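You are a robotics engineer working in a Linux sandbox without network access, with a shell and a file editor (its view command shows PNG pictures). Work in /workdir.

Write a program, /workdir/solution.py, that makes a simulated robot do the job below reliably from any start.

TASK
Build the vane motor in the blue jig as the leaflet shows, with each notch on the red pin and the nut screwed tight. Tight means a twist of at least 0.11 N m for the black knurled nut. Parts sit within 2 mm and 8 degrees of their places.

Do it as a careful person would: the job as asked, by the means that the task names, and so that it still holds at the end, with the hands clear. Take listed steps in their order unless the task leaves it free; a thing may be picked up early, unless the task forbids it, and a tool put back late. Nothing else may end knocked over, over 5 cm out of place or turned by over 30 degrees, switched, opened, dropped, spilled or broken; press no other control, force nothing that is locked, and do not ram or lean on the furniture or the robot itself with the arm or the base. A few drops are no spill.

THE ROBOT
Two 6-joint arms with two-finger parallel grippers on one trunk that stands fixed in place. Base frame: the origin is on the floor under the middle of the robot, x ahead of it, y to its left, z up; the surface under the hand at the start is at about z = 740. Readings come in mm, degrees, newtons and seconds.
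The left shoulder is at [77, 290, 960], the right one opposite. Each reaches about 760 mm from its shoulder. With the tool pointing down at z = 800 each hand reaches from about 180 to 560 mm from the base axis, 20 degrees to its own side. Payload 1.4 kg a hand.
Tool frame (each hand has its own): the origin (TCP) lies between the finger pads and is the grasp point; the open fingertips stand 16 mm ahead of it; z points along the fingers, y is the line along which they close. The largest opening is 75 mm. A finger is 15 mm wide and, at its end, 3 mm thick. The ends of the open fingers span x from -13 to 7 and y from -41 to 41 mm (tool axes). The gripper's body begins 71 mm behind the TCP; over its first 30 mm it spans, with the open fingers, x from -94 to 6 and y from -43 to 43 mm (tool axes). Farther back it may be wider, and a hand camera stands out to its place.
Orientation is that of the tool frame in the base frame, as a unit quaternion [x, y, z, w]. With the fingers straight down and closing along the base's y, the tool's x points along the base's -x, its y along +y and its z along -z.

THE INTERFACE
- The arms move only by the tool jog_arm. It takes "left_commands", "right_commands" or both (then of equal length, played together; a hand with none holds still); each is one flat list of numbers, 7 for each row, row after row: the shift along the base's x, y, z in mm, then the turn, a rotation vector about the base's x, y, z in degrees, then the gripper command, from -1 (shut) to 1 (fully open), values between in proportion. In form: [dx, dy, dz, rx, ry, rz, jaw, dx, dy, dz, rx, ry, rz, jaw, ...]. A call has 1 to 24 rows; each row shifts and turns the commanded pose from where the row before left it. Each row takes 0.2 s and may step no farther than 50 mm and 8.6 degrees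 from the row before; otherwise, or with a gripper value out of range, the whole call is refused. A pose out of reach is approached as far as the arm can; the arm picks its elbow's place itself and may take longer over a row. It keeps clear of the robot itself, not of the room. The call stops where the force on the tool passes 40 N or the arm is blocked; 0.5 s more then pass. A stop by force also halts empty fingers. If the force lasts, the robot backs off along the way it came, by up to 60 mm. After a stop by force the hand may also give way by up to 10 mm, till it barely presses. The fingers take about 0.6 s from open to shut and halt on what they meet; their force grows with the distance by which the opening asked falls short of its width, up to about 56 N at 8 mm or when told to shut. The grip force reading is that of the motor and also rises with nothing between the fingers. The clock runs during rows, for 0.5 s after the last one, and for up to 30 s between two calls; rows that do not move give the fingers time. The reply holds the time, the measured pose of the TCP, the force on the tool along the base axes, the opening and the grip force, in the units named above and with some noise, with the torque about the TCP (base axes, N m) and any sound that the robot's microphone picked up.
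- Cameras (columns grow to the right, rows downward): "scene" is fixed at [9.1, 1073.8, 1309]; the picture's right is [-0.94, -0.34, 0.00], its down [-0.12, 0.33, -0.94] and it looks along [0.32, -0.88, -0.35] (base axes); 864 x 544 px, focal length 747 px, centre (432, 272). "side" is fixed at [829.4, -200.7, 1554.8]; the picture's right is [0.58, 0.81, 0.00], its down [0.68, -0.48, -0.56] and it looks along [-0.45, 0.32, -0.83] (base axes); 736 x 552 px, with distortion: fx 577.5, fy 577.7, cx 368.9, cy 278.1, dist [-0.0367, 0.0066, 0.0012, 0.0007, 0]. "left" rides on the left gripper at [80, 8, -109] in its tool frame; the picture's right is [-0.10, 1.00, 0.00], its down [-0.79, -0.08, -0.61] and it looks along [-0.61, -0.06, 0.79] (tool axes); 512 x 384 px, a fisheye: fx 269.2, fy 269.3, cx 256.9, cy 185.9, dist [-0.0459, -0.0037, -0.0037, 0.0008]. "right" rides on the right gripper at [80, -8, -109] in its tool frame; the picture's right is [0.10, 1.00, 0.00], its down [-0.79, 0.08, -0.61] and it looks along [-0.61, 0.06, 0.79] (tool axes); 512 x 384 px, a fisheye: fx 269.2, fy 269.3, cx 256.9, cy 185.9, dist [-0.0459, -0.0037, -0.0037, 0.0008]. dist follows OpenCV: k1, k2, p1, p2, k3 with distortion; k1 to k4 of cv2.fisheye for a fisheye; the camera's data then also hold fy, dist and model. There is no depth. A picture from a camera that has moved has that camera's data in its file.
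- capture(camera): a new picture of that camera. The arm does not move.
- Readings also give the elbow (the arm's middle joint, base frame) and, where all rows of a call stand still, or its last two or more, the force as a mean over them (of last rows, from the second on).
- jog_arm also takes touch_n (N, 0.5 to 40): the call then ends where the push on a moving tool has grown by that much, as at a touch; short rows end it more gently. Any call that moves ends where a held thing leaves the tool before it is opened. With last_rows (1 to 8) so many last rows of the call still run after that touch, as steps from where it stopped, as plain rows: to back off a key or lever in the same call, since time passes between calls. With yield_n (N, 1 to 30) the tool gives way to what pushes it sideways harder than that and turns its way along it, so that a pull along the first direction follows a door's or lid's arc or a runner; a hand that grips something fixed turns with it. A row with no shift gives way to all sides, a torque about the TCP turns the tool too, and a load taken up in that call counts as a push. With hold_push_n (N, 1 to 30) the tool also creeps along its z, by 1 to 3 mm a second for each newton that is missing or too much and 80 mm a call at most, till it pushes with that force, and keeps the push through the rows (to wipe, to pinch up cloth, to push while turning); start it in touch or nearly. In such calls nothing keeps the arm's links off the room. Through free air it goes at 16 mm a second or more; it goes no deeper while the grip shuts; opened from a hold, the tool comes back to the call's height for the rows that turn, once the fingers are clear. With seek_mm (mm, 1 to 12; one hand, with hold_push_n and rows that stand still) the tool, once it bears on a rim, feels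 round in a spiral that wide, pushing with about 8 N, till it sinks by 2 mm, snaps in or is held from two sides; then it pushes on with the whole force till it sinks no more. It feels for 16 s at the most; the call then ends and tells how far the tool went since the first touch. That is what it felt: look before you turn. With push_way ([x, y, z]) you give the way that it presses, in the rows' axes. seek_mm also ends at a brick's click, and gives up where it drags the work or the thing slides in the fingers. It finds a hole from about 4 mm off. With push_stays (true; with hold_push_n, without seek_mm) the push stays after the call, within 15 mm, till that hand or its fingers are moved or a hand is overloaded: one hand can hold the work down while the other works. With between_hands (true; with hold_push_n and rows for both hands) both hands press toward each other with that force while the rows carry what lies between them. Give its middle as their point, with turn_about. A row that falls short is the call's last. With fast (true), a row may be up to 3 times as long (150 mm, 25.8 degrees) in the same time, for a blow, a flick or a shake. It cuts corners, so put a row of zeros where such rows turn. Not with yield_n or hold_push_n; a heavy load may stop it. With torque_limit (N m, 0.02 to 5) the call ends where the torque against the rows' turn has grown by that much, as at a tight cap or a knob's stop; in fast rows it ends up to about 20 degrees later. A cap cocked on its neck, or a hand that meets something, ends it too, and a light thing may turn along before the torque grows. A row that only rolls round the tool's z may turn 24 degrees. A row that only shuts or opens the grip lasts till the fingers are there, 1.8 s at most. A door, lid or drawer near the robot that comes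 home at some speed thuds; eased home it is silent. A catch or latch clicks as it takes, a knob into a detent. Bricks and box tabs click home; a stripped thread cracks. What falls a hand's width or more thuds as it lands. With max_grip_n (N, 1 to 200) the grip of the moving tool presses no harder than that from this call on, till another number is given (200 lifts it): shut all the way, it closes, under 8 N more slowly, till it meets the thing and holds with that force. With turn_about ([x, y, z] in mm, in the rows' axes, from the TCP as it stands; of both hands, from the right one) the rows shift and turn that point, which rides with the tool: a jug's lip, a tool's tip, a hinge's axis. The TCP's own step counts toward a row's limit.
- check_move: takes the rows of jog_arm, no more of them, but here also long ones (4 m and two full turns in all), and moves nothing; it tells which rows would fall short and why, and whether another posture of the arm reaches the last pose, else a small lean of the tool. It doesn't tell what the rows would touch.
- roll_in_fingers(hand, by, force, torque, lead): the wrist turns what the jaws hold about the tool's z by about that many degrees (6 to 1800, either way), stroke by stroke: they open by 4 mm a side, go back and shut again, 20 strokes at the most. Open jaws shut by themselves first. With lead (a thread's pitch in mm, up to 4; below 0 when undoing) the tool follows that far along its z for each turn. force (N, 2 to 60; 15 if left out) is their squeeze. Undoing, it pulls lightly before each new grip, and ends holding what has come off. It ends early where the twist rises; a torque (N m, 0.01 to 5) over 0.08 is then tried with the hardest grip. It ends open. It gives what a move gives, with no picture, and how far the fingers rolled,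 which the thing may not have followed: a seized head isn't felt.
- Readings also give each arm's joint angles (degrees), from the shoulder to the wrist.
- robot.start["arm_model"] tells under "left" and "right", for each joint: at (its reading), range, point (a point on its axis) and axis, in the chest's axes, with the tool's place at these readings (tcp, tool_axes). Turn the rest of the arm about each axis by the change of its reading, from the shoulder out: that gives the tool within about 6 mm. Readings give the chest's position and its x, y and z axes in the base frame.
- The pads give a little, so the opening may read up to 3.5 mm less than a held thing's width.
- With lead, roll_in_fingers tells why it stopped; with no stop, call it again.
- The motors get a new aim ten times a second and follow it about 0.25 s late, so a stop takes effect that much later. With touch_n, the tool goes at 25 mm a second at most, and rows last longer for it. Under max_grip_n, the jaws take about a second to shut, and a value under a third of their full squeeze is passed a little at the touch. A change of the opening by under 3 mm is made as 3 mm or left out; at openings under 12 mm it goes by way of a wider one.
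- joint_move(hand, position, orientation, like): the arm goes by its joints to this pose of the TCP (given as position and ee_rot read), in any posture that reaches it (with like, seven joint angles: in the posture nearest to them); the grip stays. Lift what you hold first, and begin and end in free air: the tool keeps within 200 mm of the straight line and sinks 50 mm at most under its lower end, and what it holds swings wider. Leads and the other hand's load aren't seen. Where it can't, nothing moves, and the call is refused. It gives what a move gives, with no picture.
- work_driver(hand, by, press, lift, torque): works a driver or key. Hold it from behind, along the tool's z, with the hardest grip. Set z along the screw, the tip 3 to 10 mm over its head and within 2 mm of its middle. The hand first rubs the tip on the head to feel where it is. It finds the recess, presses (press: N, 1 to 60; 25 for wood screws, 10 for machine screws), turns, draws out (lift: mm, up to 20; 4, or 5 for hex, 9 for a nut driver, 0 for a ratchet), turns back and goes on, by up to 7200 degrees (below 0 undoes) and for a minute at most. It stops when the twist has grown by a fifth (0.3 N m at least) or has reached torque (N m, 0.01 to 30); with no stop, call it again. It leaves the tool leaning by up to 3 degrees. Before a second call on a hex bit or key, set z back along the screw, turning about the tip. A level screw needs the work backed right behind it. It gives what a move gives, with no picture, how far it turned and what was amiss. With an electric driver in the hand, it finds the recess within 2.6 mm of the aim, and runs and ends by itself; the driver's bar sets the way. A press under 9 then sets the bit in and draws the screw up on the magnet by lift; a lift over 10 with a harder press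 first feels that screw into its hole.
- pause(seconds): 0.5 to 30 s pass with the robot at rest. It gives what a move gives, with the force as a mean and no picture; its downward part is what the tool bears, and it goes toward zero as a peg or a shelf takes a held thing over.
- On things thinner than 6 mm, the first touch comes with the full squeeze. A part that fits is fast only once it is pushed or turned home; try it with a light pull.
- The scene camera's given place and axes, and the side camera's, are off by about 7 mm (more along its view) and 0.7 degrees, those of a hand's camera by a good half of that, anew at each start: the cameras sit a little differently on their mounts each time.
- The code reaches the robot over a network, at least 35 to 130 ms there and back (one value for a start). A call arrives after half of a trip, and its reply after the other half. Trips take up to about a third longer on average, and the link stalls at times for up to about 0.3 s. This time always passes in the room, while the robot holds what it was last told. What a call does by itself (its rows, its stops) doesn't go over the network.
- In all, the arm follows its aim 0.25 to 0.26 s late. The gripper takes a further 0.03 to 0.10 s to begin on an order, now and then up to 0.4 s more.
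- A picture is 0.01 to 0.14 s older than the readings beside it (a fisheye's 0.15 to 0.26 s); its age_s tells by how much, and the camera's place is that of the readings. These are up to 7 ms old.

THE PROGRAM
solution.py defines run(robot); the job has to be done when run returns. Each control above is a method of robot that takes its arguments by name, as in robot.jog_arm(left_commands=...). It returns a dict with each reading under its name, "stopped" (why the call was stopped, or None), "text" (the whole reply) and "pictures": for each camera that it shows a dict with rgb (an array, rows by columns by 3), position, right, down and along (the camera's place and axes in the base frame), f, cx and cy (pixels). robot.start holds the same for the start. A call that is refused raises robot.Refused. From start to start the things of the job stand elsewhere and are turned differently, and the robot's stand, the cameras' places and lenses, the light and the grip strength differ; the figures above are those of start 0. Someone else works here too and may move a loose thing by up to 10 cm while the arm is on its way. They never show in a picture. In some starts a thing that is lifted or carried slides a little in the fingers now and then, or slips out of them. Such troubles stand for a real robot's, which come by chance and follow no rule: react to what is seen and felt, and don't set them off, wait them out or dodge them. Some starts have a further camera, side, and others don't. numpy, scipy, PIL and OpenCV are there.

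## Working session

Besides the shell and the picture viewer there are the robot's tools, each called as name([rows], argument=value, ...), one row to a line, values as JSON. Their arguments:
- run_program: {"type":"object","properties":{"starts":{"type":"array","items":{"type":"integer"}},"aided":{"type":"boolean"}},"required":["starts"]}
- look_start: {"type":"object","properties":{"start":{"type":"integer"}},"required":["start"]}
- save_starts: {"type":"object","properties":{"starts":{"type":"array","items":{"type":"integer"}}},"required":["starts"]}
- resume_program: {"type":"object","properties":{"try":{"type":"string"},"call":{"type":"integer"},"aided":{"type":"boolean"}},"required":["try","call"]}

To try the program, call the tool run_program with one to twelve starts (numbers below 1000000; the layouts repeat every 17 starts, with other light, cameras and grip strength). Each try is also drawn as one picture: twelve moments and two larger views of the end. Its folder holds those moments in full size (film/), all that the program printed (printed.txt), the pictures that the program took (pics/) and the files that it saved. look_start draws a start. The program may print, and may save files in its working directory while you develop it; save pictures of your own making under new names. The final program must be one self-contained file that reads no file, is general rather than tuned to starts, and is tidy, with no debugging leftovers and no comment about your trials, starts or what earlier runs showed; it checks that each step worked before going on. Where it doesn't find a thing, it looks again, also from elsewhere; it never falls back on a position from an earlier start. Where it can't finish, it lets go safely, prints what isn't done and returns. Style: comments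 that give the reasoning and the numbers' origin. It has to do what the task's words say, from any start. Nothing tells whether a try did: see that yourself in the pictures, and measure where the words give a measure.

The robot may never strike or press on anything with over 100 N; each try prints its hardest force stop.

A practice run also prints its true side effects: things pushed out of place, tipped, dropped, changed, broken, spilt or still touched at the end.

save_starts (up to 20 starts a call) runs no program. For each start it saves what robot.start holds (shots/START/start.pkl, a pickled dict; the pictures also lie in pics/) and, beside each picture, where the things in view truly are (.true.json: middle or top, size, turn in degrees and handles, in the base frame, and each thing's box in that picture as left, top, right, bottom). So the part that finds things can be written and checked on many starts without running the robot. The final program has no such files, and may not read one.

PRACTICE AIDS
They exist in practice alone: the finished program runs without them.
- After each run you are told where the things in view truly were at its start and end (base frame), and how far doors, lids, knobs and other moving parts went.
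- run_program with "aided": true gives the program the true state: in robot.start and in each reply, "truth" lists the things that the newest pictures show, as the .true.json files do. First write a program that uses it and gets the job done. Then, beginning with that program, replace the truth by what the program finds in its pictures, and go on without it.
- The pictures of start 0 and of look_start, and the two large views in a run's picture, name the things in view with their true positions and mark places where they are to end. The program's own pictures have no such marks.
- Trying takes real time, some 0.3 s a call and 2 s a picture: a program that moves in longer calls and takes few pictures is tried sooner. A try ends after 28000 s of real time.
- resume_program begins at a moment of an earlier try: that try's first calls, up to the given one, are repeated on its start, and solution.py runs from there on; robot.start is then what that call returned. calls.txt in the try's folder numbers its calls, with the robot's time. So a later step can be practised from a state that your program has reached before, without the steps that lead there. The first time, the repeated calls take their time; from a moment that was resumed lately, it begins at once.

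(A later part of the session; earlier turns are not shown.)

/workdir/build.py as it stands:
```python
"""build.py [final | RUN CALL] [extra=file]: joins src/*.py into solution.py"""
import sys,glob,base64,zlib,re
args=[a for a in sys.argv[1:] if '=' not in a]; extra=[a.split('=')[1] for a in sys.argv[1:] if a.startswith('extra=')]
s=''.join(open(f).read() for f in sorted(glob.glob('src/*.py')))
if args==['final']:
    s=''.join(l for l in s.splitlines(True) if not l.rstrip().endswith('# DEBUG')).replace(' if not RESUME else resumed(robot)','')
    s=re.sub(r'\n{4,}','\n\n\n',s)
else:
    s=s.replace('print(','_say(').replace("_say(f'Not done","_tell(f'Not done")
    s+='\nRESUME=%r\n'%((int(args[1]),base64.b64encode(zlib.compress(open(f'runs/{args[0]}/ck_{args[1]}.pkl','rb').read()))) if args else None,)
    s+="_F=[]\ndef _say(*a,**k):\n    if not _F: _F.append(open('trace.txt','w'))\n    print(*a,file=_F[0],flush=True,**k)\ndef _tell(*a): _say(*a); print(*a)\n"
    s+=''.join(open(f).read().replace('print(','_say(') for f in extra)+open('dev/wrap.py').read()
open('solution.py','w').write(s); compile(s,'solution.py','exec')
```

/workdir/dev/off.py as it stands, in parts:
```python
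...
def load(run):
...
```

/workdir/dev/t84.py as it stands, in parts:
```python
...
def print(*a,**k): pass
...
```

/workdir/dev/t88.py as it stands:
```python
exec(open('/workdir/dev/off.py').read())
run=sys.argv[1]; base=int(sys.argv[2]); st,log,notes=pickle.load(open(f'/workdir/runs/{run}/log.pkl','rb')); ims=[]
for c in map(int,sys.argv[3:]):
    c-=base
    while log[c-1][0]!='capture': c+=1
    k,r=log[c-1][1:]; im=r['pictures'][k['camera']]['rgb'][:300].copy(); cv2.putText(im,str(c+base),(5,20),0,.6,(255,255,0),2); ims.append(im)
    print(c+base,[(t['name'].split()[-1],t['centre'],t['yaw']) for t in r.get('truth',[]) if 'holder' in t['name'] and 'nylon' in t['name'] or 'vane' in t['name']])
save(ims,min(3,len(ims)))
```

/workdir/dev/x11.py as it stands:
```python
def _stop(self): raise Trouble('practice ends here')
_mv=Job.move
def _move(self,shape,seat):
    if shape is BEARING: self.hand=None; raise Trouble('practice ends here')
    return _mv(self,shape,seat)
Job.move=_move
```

resume_program(try="042_start232", call=288, aided=true)

```text
start 232: the program ran to its end; ended at 874 s after 136 calls; force stops 0; side effects: none; picture: runs/043_start232/film.png
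truly, at the start (base frame, mm): ball bearing middle [539.0, 68.0, 744.0], turned -131.0 degrees; bronze end plate middle [403.0, 97.0, 745.0], turned -92.0 degrees; ball bearing middle [510.0, -241.0, 744.0], turned 85.0 degrees; bronze end plate middle [496.0, 135.0, 745.0], turned 96.0 degrees; dark motor cylinder middle [311.0, -25.0, 752.0], turned -40.0 degrees; slotted rotor middle [351.0, -216.0, 778.0], turned 86.0 degrees; fibre vane middle [411.0, -136.0, 755.0], turned -92.0 degrees; fibre vane middle [377.0, -134.0, 755.0], turned -92.0 degrees; fibre vane middle [343.0, -133.0, 755.0], turned -92.0 degrees; fibre vane middle [309.0, -131.0, 755.0], turned -92.0 degrees; black knurled nut middle [297.0, 62.0, 748.0], turned -173.0 degrees; blue tray middle [370.0, 472.0, 771.0], turned -90.0 degrees; nylon parts holder middle [389.0, -135.0, 756.0], turned 88.0 degrees; wooden bar holder middle [553.0, 472.0, 768.0], turned -90.0 degrees; fine P400 sanding disc middle [540.0, 273.0, 761.0], turned 115.0 degrees; leaflet middle [701.0, -42.0, 873.0], turned -89.0 degrees
truly, at the end (base frame, mm): ball bearing middle [529.0, 42.0, 744.0], turned -143.0 degrees; bronze end plate middle [450.0, 0.0, 769.0], turned -90.0 degrees; bronze end plate middle [379.0, -181.0, 768.0], turned 46.0 degrees; dark motor cylinder middle [451.0, 0.0, 786.0], turned -86.0 degrees; slotted rotor middle [450.0, 0.0, 786.0], turned 178.0 degrees; fibre vane middle [449.0, -14.0, 785.0], turned -91.0 degrees; black knurled nut middle [297.0, 62.0, 748.0], turned -173.0 degrees; blue tray middle [370.0, 472.0, 771.0], turned -90.0 degrees; nylon parts holder middle [387.0, -134.0, 756.0], turned 87.0 degrees; fine P400 sanding disc middle [540.0, 273.0, 761.0], turned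 115.0 degrees; yellow-taped bundle middle [135.0, -580.0, 758.0], turned -179.0 degrees; wooden bar holder middle [553.0, 472.0, 768.0], turned -90.0 degrees; red-taped bundle middle [65.0, -580.0, 758.0], turned -180.0 degrees
Not done: fit the upper plate, fit the bearing, fit the nut, tighten the nut. Stopped because the upper plate is not in sight.
calls 136 cpu 132
```

```bash
cd /workdir && cut -c1-170 runs/043_start232/trace.txt | grep -v '   notch' | head -40; python3 - <<'E'
import pickle
st,log,notes=pickle.load(open('/workdir/runs/043_start232/log.pkl','rb')); last=None
for i,(n,k,r) in enumerate(log):
    t=[(t['centre'],t['tilt'],t['yaw']) for t in r.get('truth',[]) if 'plate' in t['name'] and abs(t['centre'][0]-450)>5]
    if t and t!=last: print(i+289,n,r.get('clock'),t); last=t
E
```

```text
== upper plate off its foot call 288 right (-33, -1.75)  cost 9.6 at [352.   5.] to [ 332. -216.  769.] yaws [138, -45]
!! adrift 290 [26.5  6.8 67.2  4.1  0.  15.2] [-8.  2. 94. 87. 94.  6.]
   check holder 258 0.97 [-0.8  4.   1.1 -0.6  0.4  0.4] z 742.2 notch 0.0
   check nut 56 0.74 [-1.4  2.4  0.5  0.   0.  -0. ] z 740.5 notch 0.31
   plate 0.87 0.1 leaning 0.97 9.5 [370.1   7.1 744.6]
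   pocket 0.03
   check upper plate 146 0.88 [-0.   0.   0.1  0.   0.   0.8] z 741.8 notch 0.38
== upper plate off its foot call 293 right (-33, -1.75)  cost 9.8 at [370.   8.] to [ 356. -216.  769.] yaws [137, -45]
   check holder 295 0.95 [ 0.9 -1.6  0.2 -0.3  0.7 -0.5] z 742.4 notch 0.57
   check nut 66 0.72 [ 1.9 -1.5  0.5  0.   0.  -0. ] z 741.0 notch 0.46
   plate 0.9 0.1 leaning 0.96 8.1 [371.3   5.4 743.2]
   pocket 0.04
   check upper plate 146 0.87 [ 0.   0.1  0.   0.  -0.  -2.9] z 741.9 notch 0.25
   plate 0.86 0.0 leaning 0.95 5.8 [371.4   7.6 742.7]
   pocket 0.05
   check upper plate 148 0.9 [-0.   0.   0.1  0.1  0.   0.2] z 741.9 notch 0.38
   at [ 2.  -1.9  1.8] [ 0.4 -0.3  0. ]
   at [ 1.9 -1.   0.6] [ 0.1 -0.2  0.1]
   gripped 55.6 49.9
   held 125 0.32 [-0.3  0.8 -0.3  0.1  0.1  0.3] total [ 2.6  0.8  2.8 -0.4  0.1  0.2]  0.32
   held 131 0.88 [ 4.  -0.1  2.1 -0.1 -0.7  0.3] total [ 6.8 -0.1  5.3 -0.6 -0.7  0.2] anew 0.82
  set down [ 3.   0.2 -0.9 -0.5 -0.9  0.1] [-2.7, -2.1, 4.6] [ 43.  25. 137.  14. 146.  82.]
== upper plate off its foot call 307 right (-30, -1.5)  cost 6.1 at [ 355. -212.] to [381.   4. 737.] yaws [-45, 0]
   check holder 295 0.86 [-2.1  0.3 -1.2  0.5  0.5  0. ] z 741.1 notch 0.91
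   ends -44 0.87 1.76
   ends 136 0.91 0.91
   check upper plate 176 0.87 [-5.5 -7.3  0.5 -1.  -1.   0.6] z 739.5 notch 0.57
   ends -44 0.92 1.82
   ends 136 0.93 0.93
   check upper plate 179 0.92 [-0.8  0.2 -1.5 -0.4 -0.4  0.1] z 738.0 notch 0.57
   at [-1.   0.5 -0.2] [ 0.2 -0.  -0.1]
   gripped 57.2 49.7
   held 145 0.89 [ 0.2  0.  -0.2  0.  -1.1  0.1] total [-0.5  0.  -0.5  0.3 -1.2  0.1]  0.89
!! STOP call 315 stopped in row 6 (right hand): the held thing left the tool; the comma []
Trying again, because the right arm fell short: stopped in row 6 (right hand): the held thing left the tool; the commanded pose is now the measured one.
!! the right arm fell short: stopped in row 6 (right hand): the held thing left the tool; the commanded pose is now the measured one
     upper plate [ 383.5 -183.5] 0.2 [(0.46, -103), (0.52, 27)]  0.19
     upper plate [ 395.5 -194. ] 0.18 [(0.5, -116), (0.37, 161)]  0.12
     upper plate [ 394.  -192.5] 0.19 [(0.41, -165), (0.33, 111)]  0.06
     upper plate [268.  188.5] 0.14 [(0.41, -109), (0.5, 0)]  0.09
301 jog_arm 602.9 [([369.0, 9.0, 745.0], 179, -166.0)]
303 jog_arm 608.6 [([343.0, -163.0, 882.0], 103, 71.0)]
304 jog_arm 611.8 [([346.0, -204.0, 781.0], 90, 47.0)]
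305 jog_arm 613.8 [([352.0, -208.0, 769.0], 89, 48.0)]
306 jog_arm 616.4 [([347.0, -214.0, 769.0], 90, 47.0)]
313 jog_arm 635.3 [([346.0, -214.0, 769.0], 90, 47.0)]
315 jog_arm 637.1 [([355.0, -206.0, 769.0], 90, 46.0)]
316 joint_move 637.9 [([365.0, -196.0, 769.0], 90, 46.0)]
317 jog_arm 640.9 [([379.0, -181.0, 768.0], 90, 46.0)]
```

```bash
cd /workdir && python3 - <<'E'
import pickle,numpy as np
st,log,notes=pickle.load(open('/workdir/runs/043_start232/log.pkl','rb')); last=None
for i in range(310-289,317-289):
    n,k,r=log[i]
    if 'right_position' in r: print(i+289,n,r['clock'],r['right_position'],r['right_grip_width'],r['right_ft_force'],r['stopped']); 
    if i+289==315: print(np.reshape(k['right_commands'],(-1,7))[:8].round(1))
E
python3 dev/t88.py 043_start232 288 310 314 319 | cut -c1-20; python3 build.py 043_start232 307 extra=dev/x11.py
```

```text
310 jog_arm 630.6 [348.6, -218.8, 826.4] 74.8 [0.1, 0.9, 2.8] None
312 jog_arm 633.3 [348.7, -217.1, 777.9] 74.8 [-0.7, -0.4, 1.2] None
313 jog_arm 635.3 [349.0, -217.3, 778.1] 57.2 [-0.6, -0.8, -0.6] None
315 jog_arm 637.1 [349.0, -215.0, 880.1] 0.0 [-0.1, -1.6, -1.7] stopped in row 6 (right hand): the held thing left the tool; the commanded pose is now the measured one
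[[ 4.8  2.1  8.6  0.9 -0.9 -0.4 -1. ]
 [-0.1  0.  11.5 -0.  -0.  -0.  -1. ]
 [-0.4  0.  21.  -0.  -0.  -0.  -1. ]
 [-0.7  0.  30.5 -0.  -0.  -0.  -1. ]
 [-0.8  0.  30.5 -0.  -0.  -0.  -1. ]
 [-1.1  2.9 22.5 -1.1 -0.9  1.3 -1. ]
 [-1.1 11.9 -2.5 -4.3 -3.8  5.1 -1. ]
 [ 0.7 12.3 -1.2 -3.9 -4.3  4.9 -1. ]]
316 joint_move 637.9 [349.0, -215.4, 879.8] 0.0 [0.7, -0.2, -1.1] None
311 [('vane', [464.0
314 [('vane', [464.0
319 [('vane', [464.0
```

View /workdir/pics/f.png

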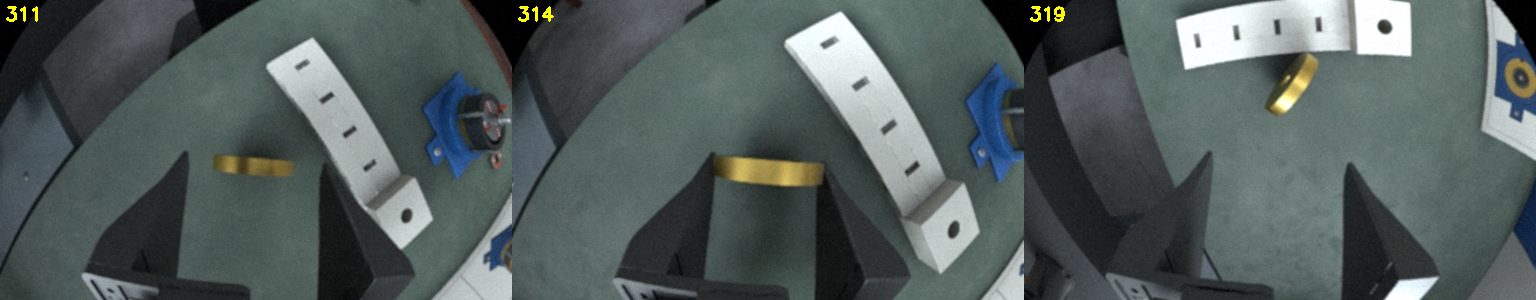

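resume_program(try="043_start232", call=307, aided=true)

```text
start 232: the program ran to its end; ended at 990 s after 152 calls; force stops 0; side effects: none; picture: runs/044_start232/film.png
truly, at the start (base frame, mm): ball bearing middle [539.0, 68.0, 744.0], turned -131.0 degrees; bronze end plate middle [403.0, 97.0, 745.0], turned -92.0 degrees; ball bearing middle [510.0, -241.0, 744.0], turned 85.0 degrees; bronze end plate middle [496.0, 135.0, 745.0], turned 96.0 degrees; dark motor cylinder middle [311.0, -25.0, 752.0], turned -40.0 degrees; slotted rotor middle [351.0, -216.0, 778.0], turned 86.0 degrees; fibre vane middle [411.0, -136.0, 755.0], turned -92.0 degrees; fibre vane middle [377.0, -134.0, 755.0], turned -92.0 degrees; fibre vane middle [343.0, -133.0, 755.0], turned -92.0 degrees; fibre vane middle [309.0, -131.0, 755.0], turned -92.0 degrees; black knurled nut middle [297.0, 62.0, 748.0], turned -173.0 degrees; blue tray middle [370.0, 472.0, 771.0], turned -90.0 degrees; nylon parts holder middle [389.0, -135.0, 756.0], turned 88.0 degrees; wooden bar holder middle [553.0, 472.0, 768.0], turned -90.0 degrees; fine P400 sanding disc middle [540.0, 273.0, 761.0], turned 115.0 degrees; leaflet middle [701.0, -42.0, 873.0], turned -89.0 degrees
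truly, at the end (base frame, mm): ball bearing middle [529.0, 42.0, 744.0], turned -143.0 degrees; bronze end plate middle [450.0, 0.0, 769.0], turned -90.0 degrees; bronze end plate middle [450.0, 0.0, 803.0], turned -89.0 degrees; dark motor cylinder middle [452.0, 0.0, 786.0], turned -86.0 degrees; slotted rotor middle [450.0, 0.0, 786.0], turned 179.0 degrees; fibre vane middle [450.0, -14.0, 785.0], turned -91.0 degrees; black knurled nut middle [297.0, 62.0, 748.0], turned -173.0 degrees; blue tray middle [370.0, 472.0, 771.0], turned -90.0 degrees; nylon parts holder middle [388.0, -133.0, 756.0], turned 87.0 degrees; yellow-taped bundle middle [135.0, -580.0, 758.0], turned -179.0 degrees; fine P400 sanding disc middle [540.0, 273.0, 761.0], turned 115.0 degrees; red-taped bundle middle [65.0, -580.0, 758.0], turned -180.0 degrees; wooden bar holder middle [553.0, 472.0, 768.0], turned -90.0 degrees
Not done: fit the bearing, fit the nut, tighten the nut. Stopped because practice ends here.
calls 152 cpu 102
```

```bash
cd /workdir && grep -E '^==|^!!|set down|placed|gripped' runs/044_start232/trace.txt | cut -c1-170; cat dev/sum.py; grep -n -A22 '== cylinder' runs/035_start232/trace.txt | tail -26 | cut -c1-170
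```

```text
== upper plate off its foot call 307 right (-30, -1.5)  cost 6.1 at [ 355. -212.] to [381.   4. 737.] yaws [-45, 0]
!! adrift 308 [ 0.3  5.1 82.5 -0.1  0.2 -1.1] [ 1. 33. 83. 86. 68. 39.]
!! the upper plate is not where it was
== upper plate call 361 right (24, 3.0)  cost 16.0 at [ 394. -157.] to [352.   4. 740.] yaws [40, 48]
== upper plate off its foot call 364 right (-33, -1.75)  cost 11.9 at [ 393. -155.] to [ 356. -216.  769.] yaws [-108, -45]
   gripped 56.8 50.0
  set down [ 3.6 -1.7 -1.  -0.9 -1.5 -0.2] [-2.0, -2.8, 3.1] [ 43.  28. 138.  10. 148.  83.]
== upper plate off its foot call 377 right (-30, -1.5)  cost 6.1 at [ 356. -214.] to [381.   4. 737.] yaws [-45, 0]
   gripped 57.2 49.7
  set down [ 9.2  5.3  5.4  1.2 -2.4 -0.6] [-2.7, -2.6, 4.2] [ 58.  37. 119.  -7. 126.  45.]
== upper plate call 389 right (16, 2.333333333333333)  cost 1.5 at [361.   9.] to [458.  -7. 798.] yaws [0, 89]
== upper plate call 391 right (0, 1.0)  cost 0.1 at [360.   9.] to [458.  -7. 798.] yaws [67, -79]
   gripped 57.0 50.0
!! STOP call 399 stopped in row 6 (right hand): the held thing left the tool; the comma []
!! the right arm fell short: stopped in row 6 (right hand): the held thing left the tool; the commanded pose is now the measured one
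== upper plate call 408 right (0, 1.0)  cost 0.1 at [361.   5.] to [458.  -7. 798.] yaws [66, -79]
   gripped 57.0 49.8
!! STOP call 417 stopped in row 24 (right hand): the held thing left the tool; the comm []
!! the right arm fell short: stopped in row 24 (right hand): the held thing left the tool; the commanded pose is now the measured one
== upper plate call 427 left (0, 1.0)  cost 0.1 at [367.   7.] to [458.  -7. 798.] yaws [-127, 77]
   gripped 57.2 49.6
  placed 225 0.92 [ 0.7  0.1  0.7 -1.2  0.8 -1. ] [([450.0, 0.0, 769.0], -90.0, 180), ([450.0, 0.0, 803.0], -89.0, 0)]
"""sum.py RUN...: one line per move; -s: one line per run"""
import sys,re,glob
short='-s' in sys.argv
for run in [r for a in sys.argv[1:] if a!='-s' for r in sorted(glob.glob('/workdir/runs/'+a+'*'))]:
    T=open(run+'/trace.txt').read(); n=int(run.split('start')[-1]); print('####',run.split('/')[-1],'L',n%17,end=' ' if short else '\n')
    for b in T.split('\n== ')[1:]:
        h=b.split('\n')[0]; m=re.match(r'(.*) call (\d+) (\w)\w+ \((-?\d+), (-?[\d.]{1,3})\d*\) cost (\S+)',h)
        pl=re.findall(r'placed (\d+) (\S+) \[([^\]]*)\]',b); bad=[l[:130] for l in b.split('\n') if l.startswith(('!!','Not done'))]
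        if short: print(''.join(w[0] for w in m[1].split())+str(b.count('  peck') or b.count('  stroke'))+'a'*b.count('askew')+'+'*(len(pl)-1),*['\n   @%s %s\n  '%(m[2],x) for x in bad],end=' ')
        else: print(m[1],m[2],m[3],m[4],m[5],'c',m[6],'at',b.count('   at '),'peck',b.count('  peck'),'ask',b.count('askew'),*(['pl',len(pl),pl[-1][1],re.sub(' +',' ',pl[-1][2])] if pl else []),*bad)
    print()
115:== cylinder call 112 right (8, 1.6666666666666665) cost 1.2 at [318. -30.] to [458.  -7. 774.] yaws [153, 101]
116-   check holder 169 0.94 [1.3 2.3 0.9 0.1 0.5 0.1] z 740.3 notch 0.0
117-   check cylinder 286 0.87 [-1.4  3.9 -0.6  0.2  0.4 -9.9] z 739.4 notch 0.5
118-   check cylinder 304 0.75 [0.1 0.2 0.2 0.1 0.4 2.5] z 739.5 notch 0.25
119-   at [ 0.2  0.2 -0.2] [ 0.1 -0.1 -0.3]
120-   gripped 56.8 50.2
121-   held 266 0.72 [-0.1 -0.2 -0.4 -0.2 -0.7  0.1] total [-0.1 -0.2 -0.2 -0.4 -0.7 -0.2]  0.72
122-   held 267 0.8 [ 0.1 -0.  -0.2  0.3 -0.2 -0.3] total [ 0.  -0.2 -0.4 -0.2 -0.9 -0.5]  0.8
123-   jig 533 0.75 [ 1.5 -1.   1.3  0.1  0.1 -0.1] tilt 0.13
124-   held 266 0.76 [ 0.1 -0.1 -0.2  0.2 -0.2 -0.2] total [ 0.  -0.3 -0.4 -0.2 -0.9 -0.4]  0.75
125-   jig 540 0.81 [ 0.2  0.1  0.3  0.3  0.  -0.1] tilt 0.47
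126-  over 33 [ 2.7 -0.2 41.7 -0.4  0.1  0.4] [0. 0.]  
127-  peck [ 1.3 -0.6 29.7 -0.   1.1  0.2] [-2.1, -1.0, -0.8]
128-  lower [ 1.9 -2.  14.9 -0.2 -0.3  0.3] [5.1, 5.1, -1.7]
129-  lower [ 2.7 -0.8  3.6 -0.4 -0.3  0.1] [-0.2, 1.1, -0.6]
130-  lower [ 1.7 -1.9 -0.5 -0.3 -0.5 -0. ] [-0.3, 0.7, -0.8]
131-   held 266 0.74 [ 0.1  0.1 -0.2 -0.1  0.2 -0.1] total [ 0.  -0.1 -0.4 -0.5 -0.5 -0.2]  0.73
132-   jig 402 0.76 [ 0.1 -0.1 -0.5 -0.1  0.1  0.1] tilt 0.42
133-   drift 0.3 49
134-   jig 513 0.74 [-0.8  1.4  0.1  0.   0.1  0.1] tilt 0.5
135-  placed 224 0.85 [ 1.3  0.8 -1.  -0.9  0.4  1.9] [([452.0, 0.0, 786.0], -85.0, 0)]
136-== vane call 137 right (8, 3) cost 2.5 at [ 348. -134.] to [458.   8. 774.] yaws [87, 89]
137-   check holder 522 0.87 [ 0.4 -2.4 -0.3  0.5  0.5 -0.1] z 740.0 notch 0.91
```

```bash
cd /workdir && ls && wc -l src/*.py && cp -r src src_bak16 && cat build.py
```

```text
build.py
crops.py
dev
lay.py
mont.py
old
pics
runs
shots
solution.py
src
src_bak10
src_bak11
src_bak12
src_bak13
src_bak14
src_bak15
src_bak6
src_bak7
src_bak8
src_bak9
start0
   368 src/a_geometry.py
   219 src/b_vision.py
   341 src/c_arm.py
   179 src/d_bench.py
   154 src/e_plan.py
   337 src/f_survey.py
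   548 src/g_job.py
  2146 total
"""build.py [final | RUN CALL] [extra=file]: joins src/*.py into solution.py"""
import sys,glob,base64,zlib,re
args=[a for a in sys.argv[1:] if '=' not in a]; extra=[a.split('=')[1] for a in sys.argv[1:] if a.startswith('extra=')]
s=''.join(open(f).read() for f in sorted(glob.glob('src/*.py')))
if args==['final']:
    s=''.join(l for l in s.splitlines(True) if not l.rstrip().endswith('# DEBUG')).replace(' if not RESUME else resumed(robot)','')
    s=re.sub(r'\n{4,}','\n\n\n',s)
else:
    s=s.replace('print(','_say(').replace("_say(f'Not done","_tell(f'Not done")
    s+='\nRESUME=%r\n'%((int(args[1]),base64.b64encode(zlib.compress(open(f'runs/{args[0]}/ck_{args[1]}.pkl','rb').read()))) if args else None,)
    s+="_F=[]\ndef _say(*a,**k):\n    if not _F: _F.append(open('trace.txt','w'))\n    print(*a,file=_F[0],flush=True,**k)\ndef _tell(*a): _say(*a); print(*a)\n"
    s+=''.join(open(f).read().replace('print(','_say(') for f in extra)+open('dev/wrap.py').read()
open('solution.py','w').write(s); compile(s,'solution.py','exec')
```

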